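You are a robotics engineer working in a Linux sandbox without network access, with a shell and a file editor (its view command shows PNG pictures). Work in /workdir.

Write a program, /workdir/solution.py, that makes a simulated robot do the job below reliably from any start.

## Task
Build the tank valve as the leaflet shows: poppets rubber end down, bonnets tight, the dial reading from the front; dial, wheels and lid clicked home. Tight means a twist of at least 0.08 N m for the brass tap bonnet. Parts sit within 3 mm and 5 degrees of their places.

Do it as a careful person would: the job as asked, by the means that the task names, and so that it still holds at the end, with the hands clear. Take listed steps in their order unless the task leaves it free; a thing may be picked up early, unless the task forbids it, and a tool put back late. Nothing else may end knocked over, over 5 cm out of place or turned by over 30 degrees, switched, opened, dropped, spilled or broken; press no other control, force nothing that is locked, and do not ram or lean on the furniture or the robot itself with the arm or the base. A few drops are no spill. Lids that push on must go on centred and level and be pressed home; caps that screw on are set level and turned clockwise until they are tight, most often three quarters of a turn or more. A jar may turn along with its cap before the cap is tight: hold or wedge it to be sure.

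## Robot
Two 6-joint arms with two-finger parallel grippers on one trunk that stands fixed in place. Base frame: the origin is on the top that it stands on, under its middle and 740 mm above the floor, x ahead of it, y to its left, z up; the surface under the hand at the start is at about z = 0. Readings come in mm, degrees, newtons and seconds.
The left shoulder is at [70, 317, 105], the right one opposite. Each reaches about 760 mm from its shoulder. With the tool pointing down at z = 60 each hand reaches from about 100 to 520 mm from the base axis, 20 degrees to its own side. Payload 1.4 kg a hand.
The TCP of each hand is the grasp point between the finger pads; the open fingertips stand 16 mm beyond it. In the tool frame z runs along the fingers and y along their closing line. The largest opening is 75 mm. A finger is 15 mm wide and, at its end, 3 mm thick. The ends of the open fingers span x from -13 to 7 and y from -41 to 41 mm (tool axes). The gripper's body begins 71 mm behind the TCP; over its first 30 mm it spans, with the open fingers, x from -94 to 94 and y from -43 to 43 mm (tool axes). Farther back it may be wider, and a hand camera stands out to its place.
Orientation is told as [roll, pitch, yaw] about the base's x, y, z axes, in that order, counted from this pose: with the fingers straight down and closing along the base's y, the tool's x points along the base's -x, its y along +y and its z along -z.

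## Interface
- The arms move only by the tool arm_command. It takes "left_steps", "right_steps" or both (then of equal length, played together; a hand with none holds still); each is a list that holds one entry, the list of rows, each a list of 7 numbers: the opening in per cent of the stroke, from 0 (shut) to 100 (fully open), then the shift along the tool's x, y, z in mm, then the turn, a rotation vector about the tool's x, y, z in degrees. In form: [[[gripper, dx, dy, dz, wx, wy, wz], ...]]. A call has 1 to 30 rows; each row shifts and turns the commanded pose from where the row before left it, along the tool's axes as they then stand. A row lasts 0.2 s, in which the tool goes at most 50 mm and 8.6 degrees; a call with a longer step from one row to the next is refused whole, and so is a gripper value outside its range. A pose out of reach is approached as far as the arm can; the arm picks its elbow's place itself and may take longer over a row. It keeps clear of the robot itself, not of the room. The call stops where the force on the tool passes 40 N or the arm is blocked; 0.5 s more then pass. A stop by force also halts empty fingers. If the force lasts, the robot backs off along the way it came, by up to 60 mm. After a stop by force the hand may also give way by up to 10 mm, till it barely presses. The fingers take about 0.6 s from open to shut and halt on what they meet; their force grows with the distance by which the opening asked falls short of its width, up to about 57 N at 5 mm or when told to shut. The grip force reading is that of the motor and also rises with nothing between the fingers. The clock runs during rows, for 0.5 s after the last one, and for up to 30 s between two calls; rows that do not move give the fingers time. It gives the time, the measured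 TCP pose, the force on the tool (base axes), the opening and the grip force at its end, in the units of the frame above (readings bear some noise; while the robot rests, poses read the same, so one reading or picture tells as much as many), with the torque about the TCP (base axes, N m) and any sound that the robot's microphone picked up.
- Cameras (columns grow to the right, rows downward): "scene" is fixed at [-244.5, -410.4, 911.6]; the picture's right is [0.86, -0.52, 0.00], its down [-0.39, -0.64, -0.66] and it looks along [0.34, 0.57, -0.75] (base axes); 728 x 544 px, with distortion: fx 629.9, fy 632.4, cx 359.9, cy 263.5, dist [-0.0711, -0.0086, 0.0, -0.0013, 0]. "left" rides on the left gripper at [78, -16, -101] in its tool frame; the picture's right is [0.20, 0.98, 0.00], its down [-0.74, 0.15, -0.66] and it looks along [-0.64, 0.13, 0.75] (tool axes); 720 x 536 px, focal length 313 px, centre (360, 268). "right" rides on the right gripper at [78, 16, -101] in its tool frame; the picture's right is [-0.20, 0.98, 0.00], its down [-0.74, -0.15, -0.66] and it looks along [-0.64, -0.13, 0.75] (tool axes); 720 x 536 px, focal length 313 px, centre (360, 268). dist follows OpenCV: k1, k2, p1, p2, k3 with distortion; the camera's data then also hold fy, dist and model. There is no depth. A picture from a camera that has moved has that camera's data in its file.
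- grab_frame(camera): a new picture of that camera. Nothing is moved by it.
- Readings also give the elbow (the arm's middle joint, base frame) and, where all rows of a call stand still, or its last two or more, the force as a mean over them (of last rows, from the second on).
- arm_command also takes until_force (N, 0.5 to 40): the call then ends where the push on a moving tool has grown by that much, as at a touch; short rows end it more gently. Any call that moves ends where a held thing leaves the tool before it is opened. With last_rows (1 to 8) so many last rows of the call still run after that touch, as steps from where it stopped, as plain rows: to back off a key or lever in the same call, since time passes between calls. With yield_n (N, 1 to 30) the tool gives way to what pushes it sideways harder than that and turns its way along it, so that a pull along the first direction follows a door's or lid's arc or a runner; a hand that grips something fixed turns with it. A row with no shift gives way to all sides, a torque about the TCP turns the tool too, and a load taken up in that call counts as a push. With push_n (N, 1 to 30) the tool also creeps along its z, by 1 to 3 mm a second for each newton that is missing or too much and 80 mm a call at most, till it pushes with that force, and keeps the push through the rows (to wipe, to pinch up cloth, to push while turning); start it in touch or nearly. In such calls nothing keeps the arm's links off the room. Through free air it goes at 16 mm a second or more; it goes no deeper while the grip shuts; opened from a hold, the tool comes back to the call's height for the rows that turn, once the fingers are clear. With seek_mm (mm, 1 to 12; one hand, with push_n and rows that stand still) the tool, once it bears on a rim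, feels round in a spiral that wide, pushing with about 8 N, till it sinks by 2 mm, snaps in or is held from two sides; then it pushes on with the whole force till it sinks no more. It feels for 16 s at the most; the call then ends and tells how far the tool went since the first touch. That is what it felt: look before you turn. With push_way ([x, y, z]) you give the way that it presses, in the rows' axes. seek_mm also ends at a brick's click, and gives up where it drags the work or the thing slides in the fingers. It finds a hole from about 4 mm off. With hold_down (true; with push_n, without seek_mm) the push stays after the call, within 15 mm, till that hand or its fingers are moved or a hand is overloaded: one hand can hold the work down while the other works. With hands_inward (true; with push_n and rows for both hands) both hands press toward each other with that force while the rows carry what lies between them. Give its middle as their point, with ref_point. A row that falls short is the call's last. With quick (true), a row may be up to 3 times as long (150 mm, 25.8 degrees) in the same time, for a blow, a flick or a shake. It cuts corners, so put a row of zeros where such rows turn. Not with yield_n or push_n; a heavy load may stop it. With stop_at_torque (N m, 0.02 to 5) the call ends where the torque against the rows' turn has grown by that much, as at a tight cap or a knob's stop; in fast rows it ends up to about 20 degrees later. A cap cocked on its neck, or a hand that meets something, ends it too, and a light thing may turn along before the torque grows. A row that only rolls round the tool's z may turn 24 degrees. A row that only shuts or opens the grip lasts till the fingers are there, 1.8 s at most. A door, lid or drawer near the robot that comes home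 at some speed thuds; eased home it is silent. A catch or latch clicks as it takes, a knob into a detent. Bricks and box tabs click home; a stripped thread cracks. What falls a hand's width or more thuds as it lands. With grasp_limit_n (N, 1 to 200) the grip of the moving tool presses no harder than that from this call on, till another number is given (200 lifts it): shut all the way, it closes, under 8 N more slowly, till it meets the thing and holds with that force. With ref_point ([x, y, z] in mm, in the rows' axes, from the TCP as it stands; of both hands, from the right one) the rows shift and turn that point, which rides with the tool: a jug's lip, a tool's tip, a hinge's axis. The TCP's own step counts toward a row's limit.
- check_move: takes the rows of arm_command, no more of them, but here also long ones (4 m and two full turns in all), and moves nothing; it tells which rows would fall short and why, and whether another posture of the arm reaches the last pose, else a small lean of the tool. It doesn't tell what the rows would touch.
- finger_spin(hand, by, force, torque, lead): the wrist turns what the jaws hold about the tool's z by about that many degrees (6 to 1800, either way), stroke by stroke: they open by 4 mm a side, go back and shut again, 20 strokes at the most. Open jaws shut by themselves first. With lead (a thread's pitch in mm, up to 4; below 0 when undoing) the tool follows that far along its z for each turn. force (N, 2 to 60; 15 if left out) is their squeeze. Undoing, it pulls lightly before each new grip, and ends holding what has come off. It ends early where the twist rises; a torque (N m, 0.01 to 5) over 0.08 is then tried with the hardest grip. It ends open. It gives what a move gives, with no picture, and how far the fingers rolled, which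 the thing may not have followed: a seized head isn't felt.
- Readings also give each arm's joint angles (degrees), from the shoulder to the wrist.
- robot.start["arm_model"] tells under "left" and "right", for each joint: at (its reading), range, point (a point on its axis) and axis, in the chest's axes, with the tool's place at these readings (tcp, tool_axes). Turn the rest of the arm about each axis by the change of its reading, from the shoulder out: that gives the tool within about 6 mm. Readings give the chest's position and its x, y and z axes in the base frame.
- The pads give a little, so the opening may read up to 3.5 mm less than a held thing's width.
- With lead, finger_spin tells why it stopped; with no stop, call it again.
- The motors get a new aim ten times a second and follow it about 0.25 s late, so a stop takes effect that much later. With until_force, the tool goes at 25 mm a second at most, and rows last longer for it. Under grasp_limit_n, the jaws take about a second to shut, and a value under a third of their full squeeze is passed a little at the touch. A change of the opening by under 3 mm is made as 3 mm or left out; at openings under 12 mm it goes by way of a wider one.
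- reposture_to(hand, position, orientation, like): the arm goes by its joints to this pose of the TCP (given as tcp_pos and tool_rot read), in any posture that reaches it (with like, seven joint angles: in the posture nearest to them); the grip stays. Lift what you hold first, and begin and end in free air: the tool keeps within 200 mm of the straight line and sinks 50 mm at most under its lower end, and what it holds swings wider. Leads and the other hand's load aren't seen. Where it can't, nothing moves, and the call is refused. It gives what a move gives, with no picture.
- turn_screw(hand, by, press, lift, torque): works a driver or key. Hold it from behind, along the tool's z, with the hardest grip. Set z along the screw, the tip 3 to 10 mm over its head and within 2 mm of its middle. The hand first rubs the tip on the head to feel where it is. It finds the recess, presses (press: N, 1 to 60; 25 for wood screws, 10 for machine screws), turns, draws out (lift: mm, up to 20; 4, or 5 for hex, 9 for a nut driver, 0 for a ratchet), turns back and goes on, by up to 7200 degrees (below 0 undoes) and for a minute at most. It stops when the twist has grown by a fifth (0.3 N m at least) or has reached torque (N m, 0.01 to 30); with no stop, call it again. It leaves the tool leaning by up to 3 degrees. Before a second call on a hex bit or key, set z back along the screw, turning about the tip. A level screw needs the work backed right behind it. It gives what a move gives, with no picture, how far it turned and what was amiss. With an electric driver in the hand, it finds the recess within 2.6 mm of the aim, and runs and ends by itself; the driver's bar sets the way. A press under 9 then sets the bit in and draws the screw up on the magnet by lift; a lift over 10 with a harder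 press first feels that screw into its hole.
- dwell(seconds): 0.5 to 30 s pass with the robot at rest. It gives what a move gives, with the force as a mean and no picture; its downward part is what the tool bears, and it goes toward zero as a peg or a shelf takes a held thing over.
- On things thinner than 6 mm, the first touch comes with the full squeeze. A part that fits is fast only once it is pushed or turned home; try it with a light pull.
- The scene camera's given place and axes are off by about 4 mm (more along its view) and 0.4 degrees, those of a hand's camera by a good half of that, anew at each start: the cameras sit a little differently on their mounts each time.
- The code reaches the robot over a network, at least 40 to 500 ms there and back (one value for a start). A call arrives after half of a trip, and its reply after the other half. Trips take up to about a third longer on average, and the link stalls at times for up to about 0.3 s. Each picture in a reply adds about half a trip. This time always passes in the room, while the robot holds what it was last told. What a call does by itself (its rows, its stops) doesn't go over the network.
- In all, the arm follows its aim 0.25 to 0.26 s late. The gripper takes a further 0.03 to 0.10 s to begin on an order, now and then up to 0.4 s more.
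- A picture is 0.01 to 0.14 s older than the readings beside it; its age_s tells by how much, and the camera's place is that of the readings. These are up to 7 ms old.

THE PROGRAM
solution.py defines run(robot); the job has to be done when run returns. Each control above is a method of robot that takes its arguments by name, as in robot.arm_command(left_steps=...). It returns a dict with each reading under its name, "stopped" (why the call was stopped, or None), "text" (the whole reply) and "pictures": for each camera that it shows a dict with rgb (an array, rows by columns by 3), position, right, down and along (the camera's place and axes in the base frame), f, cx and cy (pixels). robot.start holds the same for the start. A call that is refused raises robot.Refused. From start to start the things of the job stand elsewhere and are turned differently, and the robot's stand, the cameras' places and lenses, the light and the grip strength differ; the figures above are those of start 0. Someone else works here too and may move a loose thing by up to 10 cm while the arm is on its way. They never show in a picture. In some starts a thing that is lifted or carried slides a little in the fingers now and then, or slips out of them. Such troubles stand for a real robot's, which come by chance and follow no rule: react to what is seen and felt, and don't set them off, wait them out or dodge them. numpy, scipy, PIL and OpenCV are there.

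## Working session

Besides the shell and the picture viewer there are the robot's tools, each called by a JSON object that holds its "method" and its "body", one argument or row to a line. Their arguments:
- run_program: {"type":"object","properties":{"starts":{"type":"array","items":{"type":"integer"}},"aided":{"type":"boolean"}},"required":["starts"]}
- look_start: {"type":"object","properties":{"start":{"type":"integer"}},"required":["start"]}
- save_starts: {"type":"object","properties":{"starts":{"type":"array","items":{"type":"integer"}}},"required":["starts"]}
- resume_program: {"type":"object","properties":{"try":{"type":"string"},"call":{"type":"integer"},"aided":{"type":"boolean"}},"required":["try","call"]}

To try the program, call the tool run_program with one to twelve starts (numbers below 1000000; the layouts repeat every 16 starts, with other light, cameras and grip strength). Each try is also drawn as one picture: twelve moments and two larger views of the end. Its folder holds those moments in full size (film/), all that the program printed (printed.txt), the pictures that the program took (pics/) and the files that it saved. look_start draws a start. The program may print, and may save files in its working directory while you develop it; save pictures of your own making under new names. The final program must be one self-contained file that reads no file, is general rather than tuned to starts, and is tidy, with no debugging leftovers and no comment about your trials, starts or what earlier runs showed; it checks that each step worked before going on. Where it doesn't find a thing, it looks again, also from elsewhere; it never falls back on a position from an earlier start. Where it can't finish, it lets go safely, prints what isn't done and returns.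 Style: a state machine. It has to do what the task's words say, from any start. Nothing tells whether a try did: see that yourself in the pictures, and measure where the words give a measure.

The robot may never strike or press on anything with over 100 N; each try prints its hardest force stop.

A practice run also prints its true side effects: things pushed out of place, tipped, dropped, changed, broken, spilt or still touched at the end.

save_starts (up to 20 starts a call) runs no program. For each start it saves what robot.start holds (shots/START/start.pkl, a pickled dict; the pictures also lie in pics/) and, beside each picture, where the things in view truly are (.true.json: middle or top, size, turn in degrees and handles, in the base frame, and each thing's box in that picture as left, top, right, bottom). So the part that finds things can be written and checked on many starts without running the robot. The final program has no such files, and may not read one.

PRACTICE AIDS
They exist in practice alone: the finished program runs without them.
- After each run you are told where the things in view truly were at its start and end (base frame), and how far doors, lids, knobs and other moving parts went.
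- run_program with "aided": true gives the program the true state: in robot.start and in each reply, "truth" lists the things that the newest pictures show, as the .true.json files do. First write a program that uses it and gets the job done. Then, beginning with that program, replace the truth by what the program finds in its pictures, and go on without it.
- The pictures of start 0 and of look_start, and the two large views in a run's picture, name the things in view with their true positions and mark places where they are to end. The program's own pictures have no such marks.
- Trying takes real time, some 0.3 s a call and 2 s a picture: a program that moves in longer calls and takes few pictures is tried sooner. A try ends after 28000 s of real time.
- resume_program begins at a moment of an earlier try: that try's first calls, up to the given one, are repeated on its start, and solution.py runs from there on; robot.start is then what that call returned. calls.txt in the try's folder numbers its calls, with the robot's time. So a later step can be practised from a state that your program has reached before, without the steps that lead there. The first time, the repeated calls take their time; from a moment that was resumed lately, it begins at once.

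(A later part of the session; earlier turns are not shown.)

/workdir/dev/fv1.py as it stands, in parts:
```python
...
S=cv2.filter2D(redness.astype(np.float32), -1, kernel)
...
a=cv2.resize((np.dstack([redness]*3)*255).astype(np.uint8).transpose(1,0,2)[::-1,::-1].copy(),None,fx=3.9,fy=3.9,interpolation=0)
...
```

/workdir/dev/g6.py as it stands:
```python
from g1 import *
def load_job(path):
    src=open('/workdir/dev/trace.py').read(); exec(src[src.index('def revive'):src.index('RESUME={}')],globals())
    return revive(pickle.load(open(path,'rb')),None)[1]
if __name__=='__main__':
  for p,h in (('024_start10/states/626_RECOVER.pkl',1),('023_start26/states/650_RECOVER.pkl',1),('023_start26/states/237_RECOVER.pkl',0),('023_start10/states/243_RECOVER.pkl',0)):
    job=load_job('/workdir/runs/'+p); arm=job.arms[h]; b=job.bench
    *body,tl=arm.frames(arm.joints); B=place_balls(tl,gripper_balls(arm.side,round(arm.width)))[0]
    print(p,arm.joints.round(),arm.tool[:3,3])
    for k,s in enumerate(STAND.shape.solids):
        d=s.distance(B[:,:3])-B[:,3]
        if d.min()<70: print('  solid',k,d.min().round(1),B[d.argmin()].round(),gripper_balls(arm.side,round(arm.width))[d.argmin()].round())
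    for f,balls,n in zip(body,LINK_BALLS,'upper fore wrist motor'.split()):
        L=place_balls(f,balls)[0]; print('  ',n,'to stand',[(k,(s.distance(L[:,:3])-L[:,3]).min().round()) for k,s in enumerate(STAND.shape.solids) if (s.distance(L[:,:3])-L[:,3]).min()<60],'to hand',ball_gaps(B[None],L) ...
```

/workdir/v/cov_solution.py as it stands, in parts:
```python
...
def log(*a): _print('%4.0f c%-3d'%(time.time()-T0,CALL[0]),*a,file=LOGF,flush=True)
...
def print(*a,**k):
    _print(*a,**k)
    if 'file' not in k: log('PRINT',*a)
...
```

```bash
cd /workdir; cat src/j_search.py src/h_find.py src/e_vision.py
```

```text
# --------------------------------------------------------------------------------------
# Where to look next for things that are missing.
# --------------------------------------------------------------------------------------

class Search:
    """The hope that a missing thing is at each of some places: cells of the bench, and leads."""

    def __init__(self, bench, centre, spreads, fallen=False):
        """spreads: pairs of a distance from the centre and the hope for a cell within it."""
        self.bench = bench
        cells = CELLS[::6, ::6].reshape(-1, 3)
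        reach = np.min([np.linalg.norm(cells - foot(arm.side)[:3, 3], axis=1) for arm in bench.arms], axis=0)
        cells = cells[(reach < 780) & bench.within(cells)]
        self.places = cells + np.outer(12 + fallen * bench.floor(cells), UP)
        away = np.linalg.norm(cells[:, :2] - centre[:2], axis=1)
        self.hope = sum(share / (1 + (away / radius) ** 8) for radius, share in spreads)
        self.limits = np.full(len(cells), 5.0 if fallen else 8.0)   # the doubt at which a look tells nothing
        self.sides = np.zeros_like(cells)                           # from where a lead was last seen
        self.kinds = [None] * len(cells)

    def chances(self, camera):
        """How likely a hand's camera at a pose is to show well enough what is at each place."""
        local, eye = carry(inverse(camera), self.places), camera[:3, 3]
        x, y = (local[:, :2] / np.maximum(local[:, 2:], 1)).T
        open_sight = (np.abs(x) < 1.05) & (-0.78 < y) & (y < 0.5) & ((y < -0.2) | (np.abs(x) > 0.45 + 0.6 * y))
        fresh = np.where(np.sum(unit(eye - self.places) * self.sides, axis=1) < 0.9, 1.0, 0.4)
        return open_sight * fresh * np.clip(2 - 2 * doubt_from(eye, self.places) / self.limits, 0, 1)

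    def looked(self, view, leads):
        if view.joints is not None:
            shown = view.shows(carry(inverse(view.camera), self.places))
            self.hope *= 1 - self.chances(view.camera) * np.where(shown, 0.85, 0.4)
        for lead in leads:
            kind, place = lead.thing.kind, lead.thing.middle
            near = np.flatnonzero(np.linalg.norm(self.places - place, axis=1) < 35)
            index = next((index for index in near if self.kinds[index] is kind), len(self.kinds))
            if index == len(self.kinds):
                self.places, self.sides = np.vstack([self.places, place]), np.vstack([self.sides, UP])
                self.hope, self.limits = np.r_[self.hope, 700 * (lead.score - LIKELY) + 10], np.r_[self.limits, 3.5]
                self.kinds.append(kind)
            elif lead.thing.doubt < 2.5:
                self.places[index], self.hope[index] = place, 3 * self.hope[index]
            self.sides[index] = unit(view.camera[:3, 3] - place)

    def next_look(self):
        """The arm and the joint angles that promise the most for the way."""
        missing = [None] + self.bench.missing()
        taken = self.bench.gaps(np.c_[self.places, np.zeros(len(self.places))][:, None]) < 1
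        hope = self.hope * [kind in missing for kind in self.kinds] * ~taken + 1e-12
        options = []
        for index in self.bench.dice.choice(len(hope), 8, p=hope ** 1.5 / np.sum(hope ** 1.5)):
            for arm in self.bench.arms:
                rows = self.bench.vantages(arm, self.places[index], (170, 400), 400, alone=True)[:25]
                for joints, tool in zip(rows, arm.frames(rows)[-1] if len(rows) else ()):
                    gain = hope @ self.chances(tool @ arm.mount)
                    options.append((gain / (400 + route_length(arm.joints, [joints])), arm, joints))
        if not options:
            self.hope **= 0.5
            raise Setback("no arm can look where things may be")
        return max(options, key=lambda option: option[0])[1:]


# --------------------------------------------------------------------------------------
# Finding things in pictures.
# --------------------------------------------------------------------------------------

GOOD_FIT, POOR_FIT = 0.68, 0.4
NO_FIT = Fit(np.eye(4), 0.0, 0, np.zeros((6, 6)))


def peaks(scores, count, apart_by):
    """The rows and columns of the highest values that lie some cells apart."""
    scores, found = scores.astype(np.float32), []
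    for _ in range(count):
        row, column = np.unravel_index(scores.argmax(), scores.shape)
        found.append((row, column))
        cv2.circle(scores, (int(column), int(row)), apart_by, float(scores.min()), -1)
    return found


def best_fit(fits):
    return max(fits, key=lambda fit: fit.quality, default=NO_FIT)


def valve_guesses(view, shifts, keep, spread):
    """Likely poses of the valve: by its red tank first, then by its edges at some shifts from there."""
    cell = 8
    grid = np.stack(np.meshgrid(np.arange(-200, 900, cell), np.arange(-900, 900, cell), [35.0]), -1)[:, :, 0]
    pixels = view.project(grid)
    red, green, blue = np.moveaxis(np.log(view.sample(pixels) + 5), -1, 0)
    redness = np.clip((red - green - 1.5 * np.abs(green - blue - 0.1)) / 0.5, 0, 1) * view.inside(pixels)
    offsets = np.arange(-16, 17) * cell
    radius = np.hypot(*np.meshgrid(offsets, offsets))
    kernel = 1.0 * ((radius > 60) & (radius < 100)) - 0.7 * ((radius > 108) & (radius < 128))
    for spot in peaks(cv2.filter2D(redness.astype(np.float32), -1, kernel), 2, 15):
        poses = [flat(*grid[spot][:2], 0, yaw) for yaw in range(0, 360, 10)]
        yield from (start for _, start in search_shape(view, VALVE.shape, poses, shifts, keep, spread))


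def valve_in_scene(view):
    return best_fit(fit_shape(VALVE.shape, start, [view], (12, 12, 8, 1, 1, 6), (3, 2, 1.5), 2.0)
                    for start in valve_guesses(view, level_shifts(27, 3), 6, 1))


def valve_from_hand(view):
    """Find the valve with a camera that is still some degrees off. A corner of it is not enough."""
    fits = (see_valve(view, start) for start in valve_guesses(view, level_shifts(48, 4, range(-40, 41, 10)), 4, 2))
    return best_fit(fit for fit in fits if fit.points > 400 and fit.quality > 0.72)


def find_leaflet(view, valve):
    """The best fit of the leaflet, which stands behind the valve and faces it."""
    shifts = np.array([(x, y, 0) for x in range(-110, 111, 6) for y in range(-300, 301, 6)], float)
    poses = [valve @ flat(290, 0, 0, yaw) for yaw in np.arange(-40, 41, 2.5)]
    found = search_shape(view, LEAFLET.shape, poses, shifts @ valve[:3, :3].T, keep=4)
    return best_fit(fit_shape(LEAFLET.shape, start, [view], (10, 10, 4, 0.7, 0.7, 3), (5, 3, 2)) for _, start in found)


def see_valve(view, expected):
    """Fit the valve near where it is expected; if need be, search widely around there."""
    leeway = (20, 20, 20, 6, 6, 6)
    fit = fit_shape(VALVE.shape, expected, [view], leeway, (6, 4, 3, 2, 1.5))
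    if fit.quality < 0.65:
        middle = carry(expected, (0, 0, 55))
        ray = middle - view.camera[:3, 3]
        poses = [pose(middle, turn(unit(ray) * roll)) @ pose(-middle) @ expected for roll in range(-9, 10, 3)]
        across = np.linalg.svd(ray[None])[2][[1, 2, 0]]
        shifts = level_shifts(0.2, 0.009, (-0.08, -0.04, 0, 0.04, 0.08)) @ across * norm(ray)
        for _, start in search_shape(view, VALVE.shape, poses, shifts, keep=3, spread=3):
            fit = best_fit([fit, fit_shape(VALVE.shape, start, [view], leeway, (8, 6, 4, 3, 2, 1.5))])
    return fit


def faced(kind, view, seen):
    """A seen pose; a dial's is turned so that its x points to the top of its scale, if that shows."""
    if kind is not DIAL or seen[2, 2] < 0.8:
        return seen
    angles = np.arange(-180, 180, 2.0)
    points = carry(inverse(view.camera) @ seen, ring(11.5, 14.9, corners=len(angles), phase=-180))
    shown = view.shows(points)
    if shown.mean() < 0.6:
        return seen
    colours = view.sample(view.pixels(points)[:, None])[:, 0]
    tint = np.log(colours[:, 0] + 10) - np.log(colours[:, 1] + 10)
    turns = np.arange(-180, 180, 0.5)
    at = wrap(angles[shown] - turns[:, None])
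    scales = np.interp(at, (-92, -86, 51, 57, 86, 92), (0, -0.6, -0.6, 1, 1, 0))
    matches = unit(scales - scales.mean(axis=1, keepdims=True)) @ unit(tint[shown] - tint[shown].mean())
    return seen @ flat(0, 0, 0, turns[matches.argmax()]) if matches.max() > 0.8 else seen


def at_rest(kind, seen):
    """The pose near a seen one in which a thing stands or lies level, or None if it leans."""
    rest, seen = max(itertools.product(kind.rests, seen @ kind.turns),
                     key=lambda pair: round(pair[0][2, :3] @ pair[1][2, :3], 6))
    if angle_between(rest[2, :3], seen[2, :3]) > 11:
        return None
    level = flat(0, 0, 0, yaw_of(seen @ inverse(rest))) @ rest
    shift = carry(seen, kind.shape.middle) - carry(level, kind.shape.middle)
    return shifted(level, shift * (1, 1, abs(shift[2]) > 5))


def nearest_turn(kind, seen, expected):
    """Of the poses that look like the seen one, that which is turned most like the expected one."""
    turns = np.vstack([kind.turns, kind.turns @ kind.end_over_end]) if kind is POPPET else kind.turns
    seen = max(seen @ turns, key=lambda each: np.sum(each[:3, :3] * expected[:3, :3]))
    return seen if kind.period else seen @ flat(0, 0, 0, yaw_of(inverse(seen) @ expected))


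class Eyes:
    """Fits things to pictures, minding what else is known to stand in the way."""

    def __init__(self, bench):
        self.bench = bench

    def screen(self, view, thing):
        def cone(each):
            return math.degrees(math.asin(min(1, (each.kind.shape.radius + 10) / norm(each.middle - eye))))

        eye, to_camera = view.camera[:3, 3], inverse(view.camera)
        view.screens = [(other.kind.shape, to_camera @ other.pose, 0.8) for other in self.bench.things
                        if other is not thing
                        and angle_between(other.middle - eye, thing.middle - eye) < cone(other) + cone(thing)]

    def fit(self, thing, views, start, slack, expected=None):
        for view in views:
            self.screen(view, thing)
        shape = thing.kind.shape
        return fit_shape(shape, start, views, slack, (5, 3, 2, 1.5), 2.0 if shape.radius < 40 else 3.0, expected)

    def fit_resting(self, thing, views, start, leaning=False):
        """Fit a thing that rests on something level, or that leans anyhow."""
        middle = inverse(start) @ pose(carry(start, thing.kind.shape.middle))
        spin = 0.1 if thing.kind.period == 0 and abs(start[2, 2]) > 0.99 else 6
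        spreads = (3, 3, 3, 6, 6, 6) if leaning else (3, 3, 1, 0.4, 0.4, spin)
        return self.fit(thing, views, start, slack_about(middle, spreads))

    def fit_base(self, thing, view):
        """Fit what a part goes into. Edges that lie close together are easily mistaken for one
        another, so the fit is begun from all sides."""
        slack = slack_about(pose((0, 0, 70)), (2, 2, 2, 0.4, 0.4, 0.6))
        fit = self.fit(thing, [view], thing.pose, slack)
        if fit.quality < 0.85:
            other = best_fit(self.fit(thing, [view], shifted(thing.pose, shift), slack, thing.pose)
                             for shift in level_shifts(3, 2, (0, 2)))
            fit = other if other.quality > fit.quality + 0.05 else fit
        return fit

    def fit_seated(self, thing, view):
        """Fit a part where it was put in, unless it is seen clearly better higher up, lower down or aside."""
        kind, leeway = thing.kind, (0.7, 0.7, 3, 2, 2, 4)
        turns = [thing.pose @ flat(0, 0, 0, yaw) for yaw in (range(0, kind.period, 6) if 0 < kind.period < 90 else [0])]
        self.screen(view, thing)
        best = (-1.0, None)
        for shifts, odds in ((np.outer(range(-2, 3), UP), 1.0), (np.outer(range(-6, 25), UP), 0.9),
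                             (level_shifts(9, 1.5, (0, 2, 4, 6)), 0.87)):
            for _, start in search_shape(view, kind.shape, turns, shifts, keep=2):
                fit = self.fit(thing, [view], start, leeway)
                best = max(best, (odds * fit.quality, fit), key=lambda each: each[0])
        return best[1] or Fit(thing.pose, 0.0, 0, np.zeros((6, 6)))

    def fit_load(self, arm, view, aside):
        """Fit the held thing. It may have slid up or down and tilted about the pinch, and may be a
        little aside of where it was taken. One camera tells next to nothing of its distance."""
        load, tool = arm.load, arm.tool
        thing, expected, pinch = load.thing, tool @ load.taken, tool @ load.pinch
        sight, plumb = (pinch @ pose(rotation=rot_y(heading((way @ tool[:3, :3])[::-2])))
                        for way in (pinch[:3, 3] - view.camera[:3, 3], -UP))
        slack = (slack_about(inverse(expected) @ sight, (aside, 0.5, 0.25, 0.7, 1, 0.7))
                 + slack_about(inverse(expected) @ plumb, (0, 0, 1.5, 0, 3, 0.5)))
        fit = self.fit(thing, [view], thing.pose, slack, expected)
        if fit.quality < GOOD_FIT:
            slides = np.array([x * sight[:3, 0] + z * plumb[:3, 2] for x in range(-2, 3) for z in range(-8, 9)])
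            poses = [pinch @ pose(rotation=rot_y(tilt)) @ inverse(pinch) @ expected for tilt in range(-16, 17, 4)]
            for _, start in search_shape(view, thing.kind.shape, poses, slides):
                other = self.fit(thing, [view], start, slack, expected)
                fit = other if other.quality > fit.quality + 0.05 else fit
        return fit


# --------------------------------------------------------------------------------------
# Pictures, and fitting a shape's edges to them.
# --------------------------------------------------------------------------------------

class View:
    """A picture with its lens, the camera's pose, and the things that block the sight."""

    def __init__(self, picture):
        self.rgb = np.asarray(picture["rgb"])
        self.image = cv2.GaussianBlur(self.rgb.astype(np.float32), (0, 0), 0.6)
        self.focal = np.array([picture["f"], picture.get("fy", picture["f"])], float)
        self.centre = np.array([picture["cx"], picture["cy"]], float)
        self.bend = np.asarray(picture.get("dist", np.zeros(5)), float)
        left, _, right = np.linalg.svd(np.c_[picture["right"], picture["down"], picture["along"]])
        self.camera = pose(picture["position"], left @ right)
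        self.joints = None      # of the arm that took it
        self.hand = []          # what blocks the sight: (shape, pose in the camera's frame, margin)
        self.screens = []       # the same for things on the bench
        self.maps = {}
        self.tones = None       # its colours as against those of the bench

    def pixels(self, points):
        """Where points given in the camera's frame fall."""
        plane = points[..., :2] / np.maximum(points[..., 2:], 1.0)
        if self.bend.any():
            k1, k2, p1, p2, k3 = self.bend
            x, y = plane[..., 0], plane[..., 1]
            r2 = np.minimum(x * x + y * y, 1.5)
            gain = 1 + r2 * (k1 + r2 * (k2 + r2 * k3))
            plane = np.stack([x * gain + 2 * p1 * x * y + p2 * (r2 + 2 * x * x),
                              y * gain + p1 * (r2 + 2 * y * y) + 2 * p2 * x * y], axis=-1)
        return plane * self.focal + self.centre

    def project(self, points):
        return self.pixels(carry(inverse(self.camera), points))

    def rays(self, pixels):
        matrix = np.array([[self.focal[0], 0, self.centre[0]],
                           [0, self.focal[1], self.centre[1]], [0, 0, 1]])
        plane = cv2.undistortPoints(np.reshape(pixels, (-1, 1, 2)).astype(float), matrix, self.bend)
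        return np.c_[plane[:, 0], np.ones(len(plane))] @ self.camera[:3, :3].T

    def on_level(self, pixels, height):
        """Where the pixels' rays meet the level plane at a height."""
        rays, eye = self.rays(pixels), self.camera[:3, 3]
        return eye + rays * (height - eye[2]) / np.minimum(rays[:, 2:], -1e-3)

    def inside(self, pixels):
        size = np.array(self.rgb.shape[1::-1])
        return ((pixels >= 3) & (pixels <= size - 4)).all(axis=-1)

    def shows(self, points):
        """Which points, given in the camera's frame, are in the picture and not blocked."""
        clear = self.inside(self.pixels(points)) & (points[:, 2] > 20)
        for shape, frame, margin in self.hand + self.screens:
            local = inverse(frame)
            clear[clear] = ~shape.hides(carry(local, points[clear]), local[:3, 3], margin)
        return clear

    def sample(self, pixels, image=None):
        image = self.image if image is None else image
        grid = pixels.reshape(len(pixels), -1, 2).astype(np.float32)
        values = cv2.remap(image, grid, None, cv2.INTER_LINEAR, borderMode=cv2.BORDER_REPLICATE)
        return values.reshape(pixels.shape[:-1] + image.shape[2:])

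    def outline(self, shape, placed, gap=3.0):
        """The edge points of a shape (placed in the camera's frame), their pixels and normals."""
        eye = inverse(placed)[:3, 3]
        scale = norm(eye - shape.middle) / self.focal[0]
        points, directions = shape.edges(eye, gap * scale)
        seen = self.shows(carry(placed, points))
        points, directions = points[seen], directions[seen]
        pixels = self.pixels(carry(placed, points))
        along = self.pixels(carry(placed, points + 0.1 * scale * directions)) - pixels
        keep = np.linalg.norm(along, axis=1) > 0.03
        return points[keep], pixels[keep], unit(along[keep]) @ np.array([[0, 1], [-1, 0]])

    def nearest_edges(self, pixels, normals, reach):
        """How far along each normal the likeliest edge lies, and its contrast."""
        offsets = np.arange(-reach - 1.5, reach + 1.6, 0.5)
        sideways = normals @ np.array([[0, 1], [-1, 0]])
        grid = (pixels[:, None, None] + offsets[:, None, None] * normals[:, None, None]
                + np.array([-1.4, 0, 1.4])[:, None] * sideways[:, None, None])
        profile = self.sample(grid).mean(axis=2)
        slope = np.linalg.norm(profile[:, 2:] - profile[:, :-2], axis=2)
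        contrast = slope / np.sqrt(profile[:, 1:-1].mean(axis=2) + 15)
        before, here, after = slope[:, :-2], slope[:, 1:-1], slope[:, 2:]
        offsets, contrast = offsets[2:-2], contrast[:, 1:-1]
        merit = np.where((here >= before) & (here > after), contrast, 0)
        merit = np.minimum(merit, 3.0) * np.exp(-0.5 * (offsets / (0.7 * reach)) ** 2)
        best = (np.arange(len(pixels)), merit.argmax(axis=1))
        bend = np.minimum(before[best] - 2 * here[best] + after[best], -1e-6)
        fine = np.clip(0.25 * (before[best] - after[best]) / bend, -0.25, 0.25)
        return offsets[best[1]] + fine, np.where(merit[best] > 0, contrast[best], 0)


@dataclass
class Fit:
    pose: np.ndarray
    quality: float              # share of the outline that has an edge on it
    points: int
    information: np.ndarray     # about a step in the shape's own frame, from the edges alone


def fit_shape(shape, start, views, slack, reaches=(8, 5, 3, 2, 1.5), gap=3.0, expected=None):
    """Move a shape from a first pose until its edges lie on those in the pictures.

    slack: how far the pose may be from the expected one (or else from the first one), as six
    numbers in the shape's frame or as their covariance. reaches: in pixels, one for each round.
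    """
    slack = np.asarray(slack, float)
    prior = np.diag(slack ** -2.0) if slack.ndim == 1 else np.linalg.inv(slack)
    current, expected = start, first_of(expected, start)
    for reach in reaches:
        slopes, misses, contrasts = [], [], []
        for view in views:
            placed = inverse(view.camera) @ current
            points, pixels, normals = view.outline(shape, placed, gap)
            if len(points) < 4:
                continue
            miss, contrast = view.nearest_edges(pixels, normals, reach)
            slopes.append(np.stack([
                np.sum((view.pixels(carry(placed @ from_step(step), points)) - pixels) * normals, 1)
                for step in 0.01 * np.eye(6)], axis=1) / 0.01)
            misses.append(miss)
            contrasts.append(contrast)
        if sum(map(len, misses)) < 12:
            return Fit(start, 0.0, 0, np.zeros((6, 6)))
        slope, miss, contrast = np.vstack(slopes), np.concatenate(misses), np.concatenate(contrasts)
        trust = np.clip((contrast - 0.2) / 0.8, 0, 1) / 0.9 ** 2
        step, away = np.zeros(6), to_step(inverse(expected) @ current)
        for width in np.linspace(1.0, 0.3, 6) * reach:
            weight = trust / (1 + ((miss - slope @ step) / width) ** 2) ** 2
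            information = slope.T @ (slope * weight[:, None])
            step = np.linalg.solve(information + prior, slope.T @ (weight * miss) - prior @ away)
        current = current @ from_step(step)
    on_edge = np.clip((contrast - 0.2) / 0.4, 0, 1) * np.exp(-0.5 * ((miss - slope @ step) / 0.8) ** 2)
    return Fit(current, float(on_edge.mean()), len(miss), information)


def edge_maps(view, spread):
    """For eight directions of the normal: how clear an edge lies near each pixel."""
    if spread not in view.maps:
        image = cv2.GaussianBlur(view.image, (0, 0), 0.7)
        scale = 1 / np.sqrt(image.mean(axis=2) + 15)
        dx, dy = (cv2.Sobel(image, cv2.CV_32F, *order, scale=0.125) for order in ((1, 0), (0, 1)))
        xx, xy, yy = (np.sum(a * b, axis=2) * scale ** 2 for a, b in ((dx, dx), (dx, dy), (dy, dy)))
        strength = np.clip((np.sqrt(xx + yy) - 0.12) / 0.6, 0, 1)
        kernel = cv2.getStructuringElement(cv2.MORPH_ELLIPSE, (2 * spread + 1,) * 2)
        maps = []
        for angle in np.arange(8) * np.pi / 8:
            c, s = math.cos(angle), math.sin(angle)
            share = (c * c * xx + 2 * c * s * xy + s * s * yy) / (xx + yy + 1e-9)
            plain = cv2.dilate((strength * share ** 3).astype(np.float32), kernel)
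            maps.append(cv2.GaussianBlur(plain, (0, 0), 0.5 * spread + 0.3))
        view.maps[spread] = np.array(maps)
    return view.maps[spread]


def search_shape(view, shape, poses, shifts, keep=3, spread=2):
    """Try a shape at the poses, each with every shift, and return the best few as (score, pose)."""
    maps, to_camera, found = edge_maps(view, spread), inverse(view.camera), []
    height, width = maps.shape[1:]
    moves = shifts @ to_camera[:3, :3].T
    for start in poses:
        points, _, normals = view.outline(shape, to_camera @ start, gap=5.0)
        if len(points) < 10:
            continue
        thin = slice(None, None, 1 + len(points) // 200)
        points, normals = points[thin], normals[thin]
        bins = np.round(np.arctan2(normals[:, 1], normals[:, 0]) * 8 / np.pi).astype(int) % 8
        pixels = np.round(view.pixels(carry(to_camera @ start, points) + moves[:, None])).astype(int)
        scores = maps[bins, np.clip(pixels[..., 1], 0, height - 1),
                      np.clip(pixels[..., 0], 0, width - 1)].mean(axis=1)
        found.append((float(scores.max()), shifted(start, shifts[scores.argmax()])))
    return sorted(found, key=lambda item: -item[0])[:keep]


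def level_shifts(reach, step, heights=(0.0,)):
    span = np.arange(-(reach // step), reach // step + 1) * step
    return np.array([(x, y, z) for x in span for y in span for z in heights
                     if math.hypot(x, y) <= reach + 1e-6], float)
```

```bash
cd /workdir; ls runs/038_start216 runs/038_start216/pics | head -30; ls runs/038_start216/pics | wc -l; head -80 runs/038_start216/log.txt | cut -c1-220; df -h /workdir | tail -1
```

```text
runs/038_start216:
calls.txt
cov.pkl
film
film.png
fits.pkl
log.txt
pics
printed.txt
solution.py
states

runs/038_start216/pics:
000_left.json
000_left.png
000_right.json
000_right.png
000_scene.json
000_scene.png
001_left.json
001_left.png
005_right.json
005_right.png
009_scene.json
009_scene.png
013_left.json
013_left.png
017_left.json
017_left.png
022_left.json
3554
   0 c0   FIND_VALVE
   2 c2         arm l 14  t4 tcp [284.3, 299.9, 432.2] F [-0.5, 0.2, 2.0] w 15.0
   2 c2              lag mm [-0.5 -0.1  0.8]
   3 c3         dwe l 0 {'seconds': 0.5} t5 tcp [284.3, 300.0, 432.1] F [-0.3, -0.7, 0.8] w 15.0
   7 c5         arm r 14  t9 tcp [285.5, -299.5, 431.1] F [-1.4, -1.1, -1.1] w 15.2
   7 c5              lag mm [ 0.7  0.5 -0.3]
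   7 c6         dwe r 0 {'seconds': 0.5} t10 tcp [285.5, -299.4, 431.1] F [-0.5, -0.4, -0.2] w 15.2
  12 c7      valve q 0.72 [320.3  13.6   4.1  -0.1  -0.3  -0.2]
  13 c7      valve q 0.51 [320.3  14.2   4.5  -0.1  -0.3  -0.4]
  20 c7   CALIBRATE
  21 c8         arm l 14  t18 tcp [343.0, 104.8, 161.1] F [1.6, 0.6, 0.2] w 15.0
  21 c8              lag mm [-0.2  0.4 -0.2]
  22 c9         dwe l 0 {'seconds': 0.5} t19 tcp [343.0, 104.9, 161.0] F [0.9, 1.1, 1.3] w 15.0
  28 c11        arm l 17  t25 tcp [224.0, 14.9, 154.1] F [1.1, 0.0, 0.8] w 15.0
  28 c11             lag mm [ 0.2 -0.1 -0.2]
  29 c12        dwe l 0 {'seconds': 0.5} t26 tcp [224.0, 14.9, 154.1] F [0.9, -1.4, 0.4] w 15.0
  31 c14        arm l 16  t30 tcp [210.5, 60.6, 163.0] F [-0.8, -0.9, 0.1] w 15.0
  33 c15        arm l 15  t34 tcp [238.0, 27.9, 204.7] F [0.5, 0.4, 0.3] w 15.0
  33 c15             lag mm [0.3 0.3 0.3]
  33 c16        dwe l 0 {'seconds': 0.5} t36 tcp [238.0, 27.9, 204.7] F [-0.2, -1.1, 0.5] w 15.0
  35 c18        arm l 12  t39 tcp [274.6, 80.1, 167.3] F [0.6, -0.8, -0.7] w 15.0
  35 c18             lag mm [-0.2 -0.1 -0.8]
  35 c19        dwe l 0 {'seconds': 0.5} t40 tcp [274.6, 80.1, 167.2] F [-0.1, -0.4, 0.7] w 15.0
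  38 c21        arm l 16  t45 tcp [259.0, 105.5, 125.6] F [-0.1, -0.5, 1.0] w 15.0
  40 c22        arm l 15  t49 tcp [275.3, 106.1, 148.6] F [0.1, 0.9, 1.4] w 15.0
  40 c22             lag mm [-0.8 -0.6  0.9]
  40 c23        dwe l 0 {'seconds': 0.5} t50 tcp [275.2, 106.1, 148.5] F [0.1, -0.2, -0.4] w 15.0
  43 c25        arm l 13  t54 tcp [222.7, 63.7, 188.8] F [0.1, 1.0, -0.7] w 15.0
  43 c25             lag mm [ 0.5 -0.2 -0. ]
  43 c26        dwe l 0 {'seconds': 0.5} t55 tcp [222.7, 63.7, 188.9] F [-0.1, -0.1, -0.7] w 15.0
  46 c28        arm l 19  t60 tcp [278.0, -45.1, 122.4] F [-0.1, -0.8, 0.3] w 15.0
  46 c28             lag mm [-0.   0.5 -1.2]
  46 c29        dwe l 0 {'seconds': 0.5} t62 tcp [277.9, -45.1, 122.3] F [0.4, -0.5, 0.5] w 15.0
  49 c31        arm l 19  t67 tcp [283.0, 300.2, 432.2] F [0.0, -0.7, -1.6] w 15.0
  49 c31             lag mm [-1.8  0.2  0.8]
  49 c32        dwe l 0 {'seconds': 0.5} t68 tcp [283.1, 300.9, 432.6] F [-0.5, -1.3, -1.1] w 15.0
  49 c33        dwe l 0 {'seconds': 0.5} t69 tcp [283.1, 300.9, 432.6] F [0.6, -0.2, -1.3] w 15.0
  51 c34        arm r 14  t73 tcp [309.3, -129.7, 178.1] F [-0.2, 0.1, 0.8] w 15.2
  51 c34             lag mm [-1.1 -0.5  0.6]
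  51 c35        dwe r 0 {'seconds': 0.5} t74 tcp [309.2, -129.7, 178.1] F [0.4, 0.0, 0.7] w 15.2
  59 c37        arm r 26  t81 tcp [256.9, -70.0, 152.4] F [0.5, -0.3, 0.3] w 15.2
  59 c37             lag mm [-0.1 -0.2 -0. ]
  60 c38        dwe r 0 {'seconds': 0.5} t83 tcp [256.9, -70.0, 152.4] F [-0.1, 0.8, 0.4] w 15.2
  65 c40        arm r 18  t88 tcp [216.7, -99.2, 131.0] F [-0.3, 0.1, 1.6] w 15.2
  67 c41        arm r 17  t92 tcp [233.1, -83.5, 145.7] F [-0.2, -0.5, -1.4] w 15.2
  67 c41             lag mm [0.5 0.2 1. ]
  67 c42        dwe r 0 {'seconds': 0.5} t93 tcp [233.3, -83.5, 145.6] F [-1.2, 0.5, 0.2] w 15.2
  71 c44        arm r 15  t98 tcp [235.0, -25.8, 169.8] F [-0.8, -0.1, -0.4] w 15.2
  71 c44             lag mm [-1.3  0.2 -0.4]
  71 c45        dwe r 0 {'seconds': 0.5} t99 tcp [235.0, -25.8, 169.8] F [-0.4, -0.1, 0.5] w 15.2
  75 c47        arm r 25  t105 tcp [287.5, 0.1, 161.9] F [-0.3, -1.3, 0.2] w 15.2
  75 c47             lag mm [ 1.4 -0.   0.6]
  76 c48        dwe r 0 {'seconds': 0.5} t107 tcp [287.5, 0.0, 161.5] F [0.0, 0.1, 0.3] w 15.2
  79 c50        arm r 12  t110 tcp [321.5, -36.7, 154.0] F [-0.9, -0.1, -0.8] w 15.2
  79 c50             lag mm [ 0.4  0.3 -1.6]
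  80 c51        dwe r 0 {'seconds': 0.5} t112 tcp [321.8, -36.6, 154.4] F [-0.5, -0.4, -0.2] w 15.2
  83 c53        arm r 10  t115 tcp [276.0, -32.6, 182.8] F [0.4, 0.5, 0.5] w 15.2
  83 c53             lag mm [-0.6 -0.4 -0.2]
  83 c54        dwe r 0 {'seconds': 0.5} t116 tcp [275.7, -32.2, 182.9] F [0.5, -0.6, -0.8] w 15.2
  90 c55     view 17 leads [] missing ['housing', 'lid', 'drilled block', 'dial', 'red wheel', 'green wheel', 'bonnet', 'hose stub', 'rotor', 'poppet']
 102 c55     FOUND in 36 housing [ 423.5 -243.2   37.6] tilt 0 yaw 161 doubt 2.6
 102 c55     FOUND in 36 drilled block [314.7 192.2  11. ] tilt 0 yaw 122 doubt 4.1
 102 c55     FOUND in 36 rotor [446.6  78.7  10. ] tilt 0 yaw 0 doubt 3.4
 102 c55     FOUND in 36 poppet [304.2 209.2  24.1] tilt 0 yaw -0 doubt 4.4
 102 c55     view 36 leads [('lid', 0.73, [518.0, 334.0, 14.0]), ('dial', 0.73, [382.0, 410.0, 8.0]), ('green wheel', 0.67, [462.0, 195.0, 9.0])] missing ['lid', 'dial', 'red wheel', 'green wheel', 'bonnet', 'hose stub',
 110 c55     FOUND in 49 red wheel [161.5  89.7   8. ] tilt 0 yaw 32 doubt 2.0
 110 c55     FOUND in 49 green wheel [464.1 194.6   8. ] tilt 0 yaw -5 doubt 3.4
 110 c55     view 49 leads [('lid', 0.82, [521.0, 333.0, 13.0])] missing ['lid', 'dial', 'bonnet', 'hose stub', 'poppet']
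 118 c55     FOUND in 55 poppet [239.  108.8  14.1] tilt 0 yaw -0 doubt 2.6
 118 c55     view 55 leads [('lid', 0.74, [518.0, 335.0, 13.0])] missing ['lid', 'dial', 'bonnet', 'hose stub']
 122 c55     FOUND in 43 hose stub [ 157.5 -210.7   18.9] tilt 0 yaw -15 doubt 1.5
 122 c55     view 43 leads [] missing ['lid', 'dial', 'bonnet', 'hose stub']
 122 c55     confirm rotor False at [446.6  78.7  10. ] tilt 0 yaw 0 doubt 3.4 scores [0.01, 0.01]
 123 c55     confirm green wheel False at [464.1 194.6   8. ] tilt 0 yaw -5 doubt 3.4 scores [0.05, 0.05, 0.05, 0.03]
 127 c55     view 10 leads [] missing ['lid', 'dial', 'green wheel', 'bonnet', 'hose stub', 'rotor']
 127 c55     confirm red wheel False at [161.5  89.7   8. ] tilt 0 yaw 32 doubt 2.0 scores [0.04, 0.04, 0.04, 0.04]
 128 c55     confirm poppet False at [239.  108.8  14.1] tilt 0 yaw -0 doubt 2.6 scores [0.01, 0.01]
 133 c55     view 20 leads [] missing ['lid', 'dial', 'red wheel', 'green wheel', 'bonnet', 'hose stub', 'rotor', 'poppet']
 149 c55     FOUND in 39 red wheel [160.4  89.5   8. ] tilt 0 yaw 28 doubt 2.9
 149 c55     view 39 leads [('lid', 0.69, [517.0, 333.0, 13.0]), ('dial', 0.67, [381.0, 409.0, 7.0]), ('green wheel', 0.69, [462.0, 195.0, 8.0])] missing ['lid', 'dial', 'green wheel', 'bonnet', 'hose stub', 'rotor', 'po
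/dev/vda        252G   12G   70G  15% /
```

```bash
cd /workdir; cat > dev/cast1.py <<'E'
from g6 import *
import re
def tones_of(rgb):
    im=cv2.GaussianBlur(rgb.astype(np.float32),(0,0),0.6)
    r,g,b=np.moveaxis(np.log(im+10),2,0)
    t=np.dstack([(r+g+b)/3,r-g,g-b])
    return cv2.resize(t,(90,67),interpolation=cv2.INTER_AREA)
def mode(t):
    x=t.reshape(-1,3); x=x[x[:,0]>3.9]
    u=np.median(x,0)
    for w in (0.2,0.1,0.05,0.05):
        m=np.abs(x-u)[:,1:].max(1)<w
        if m.sum()>10: u=np.median(x[m],0)
    return u,m.mean()
rows={}
for d in sorted(glob.glob('/workdir/runs/0[23]*_start*')):
    st=int(d.split('start')[1])
    if st in rows or not os.path.isdir(d+'/pics'): continue
    out={}
    for cam in ('left','right','scene'):
        fs=sorted(glob.glob(d+f'/pics/*_{cam}.png'),key=lambda f:int(os.path.basename(f).split('_')[0]))[:9]
        if len(fs)<(3 if cam!='scene' else 1): continue
        us=np.array([mode(tones_of(cv2.imread(f)[...,::-1]))[0] for f in fs])
        out[cam]=(np.median(us,0),us.std(0))
    if len(out)==3: rows[st]=out
pickle.dump(rows,open('/workdir/dev/cast.pkl','wb'))
for cam in ('left','right','scene'):
    A=np.array([rows[s][cam][0] for s in rows]); S=list(rows)
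    print(cam,len(A),'mean',A.mean(0),'sd',A.std(0),'min',A.min(0),'max',A.max(0))
    dev=np.abs(A[:,1:]-[0.02,0.07]).max(1)
    for k in np.argsort(-dev)[:8]: print('   ',S[k],A[k].round(3),rows[S[k]][cam][1].round(3))
E
cd dev; OMP_NUM_THREADS=1 python3 cast1.py
```

```text
left 92 mean [4.73 0.03 0.07] sd [0.1  0.05 0.04] min [ 4.51 -0.06 -0.03] max [5.06 0.29 0.22]
    216 [4.63 0.29 0.22] [0.09 0.   0.04]
    161 [4.67 0.15 0.16] [0.15 0.01 0.03]
    145 [ 4.82 -0.06 -0.03] [0.12 0.01 0.02]
    221 [ 4.68 -0.01 -0.02] [0.11 0.02 0.04]
    206 [4.69 0.02 0.15] [0.16 0.03 0.05]
    178 [ 4.7  -0.03 -0.01] [0.12 0.01 0.03]
    172 [ 4.72 -0.06  0.02] [0.14 0.   0.03]
    209 [ 4.74 -0.06 -0.  ] [0.19 0.02 0.04]
right 92 mean [4.73 0.03 0.08] sd [0.09 0.04 0.04] min [ 4.52 -0.05 -0.02] max [4.93 0.13 0.17]
    177 [4.57 0.13 0.14] [0.15 0.   0.03]
    210 [4.76 0.11 0.17] [0.16 0.01 0.03]
    218 [4.54 0.12 0.13] [0.2  0.02 0.05]
    26 [ 4.69 -0.05 -0.02] [0.19 0.02 0.05]
    206 [4.6  0.04 0.16] [0.08 0.   0.04]
    130 [4.64 0.07 0.16] [0.15 0.01 0.03]
    158 [4.79 0.1  0.12] [0.07 0.   0.03]
    167 [4.75 0.09 0.15] [0.08 0.   0.01]
scene 92 mean [4.75 0.03 0.08] sd [0.14 0.04 0.05] min [ 4.39 -0.06 -0.03] max [5.32 0.16 0.27]
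    184 [5.12 0.16 0.27] [0.01 0.   0.  ]
    163 [4.79 0.06 0.23] [0.01 0.   0.  ]
    206 [5.09 0.09 0.19] [0.01 0.   0.  ]
    197 [4.7  0.14 0.19] [0.02 0.   0.  ]
    136 [4.95 0.03 0.19] [0.01 0.   0.  ]
    142 [5.07 0.05 0.18] [0.03 0.   0.  ]
    225 [4.87 0.06 0.18] [0.01 0.   0.  ]
    221 [ 4.65 -0.05 -0.04] [0.01 0.   0.  ]
```

```bash
cd /workdir; python3 - <<'E'
import cv2,numpy as np
d='runs/038_start216/pics/'
import glob,os
fs=sorted(glob.glob(d+'*.png'),key=lambda f:int(os.path.basename(f).split('_')[0]))
L=[f for f in fs if 'left' in f][2:4]; R=[f for f in fs if 'right' in f][2:4]
ims=[cv2.resize(cv2.imread(f),None,fx=.7,fy=.7,interpolation=cv2.INTER_AREA) for f in L+R]
cv2.imwrite('v/a.png',np.vstack([np.hstack(ims[:2]),np.hstack(ims[2:])]))
print(L,R)
E
```

```text
['runs/038_start216/pics/013_left.png', 'runs/038_start216/pics/017_left.png'] ['runs/038_start216/pics/048_right.png', 'runs/038_start216/pics/052_right.png']
```

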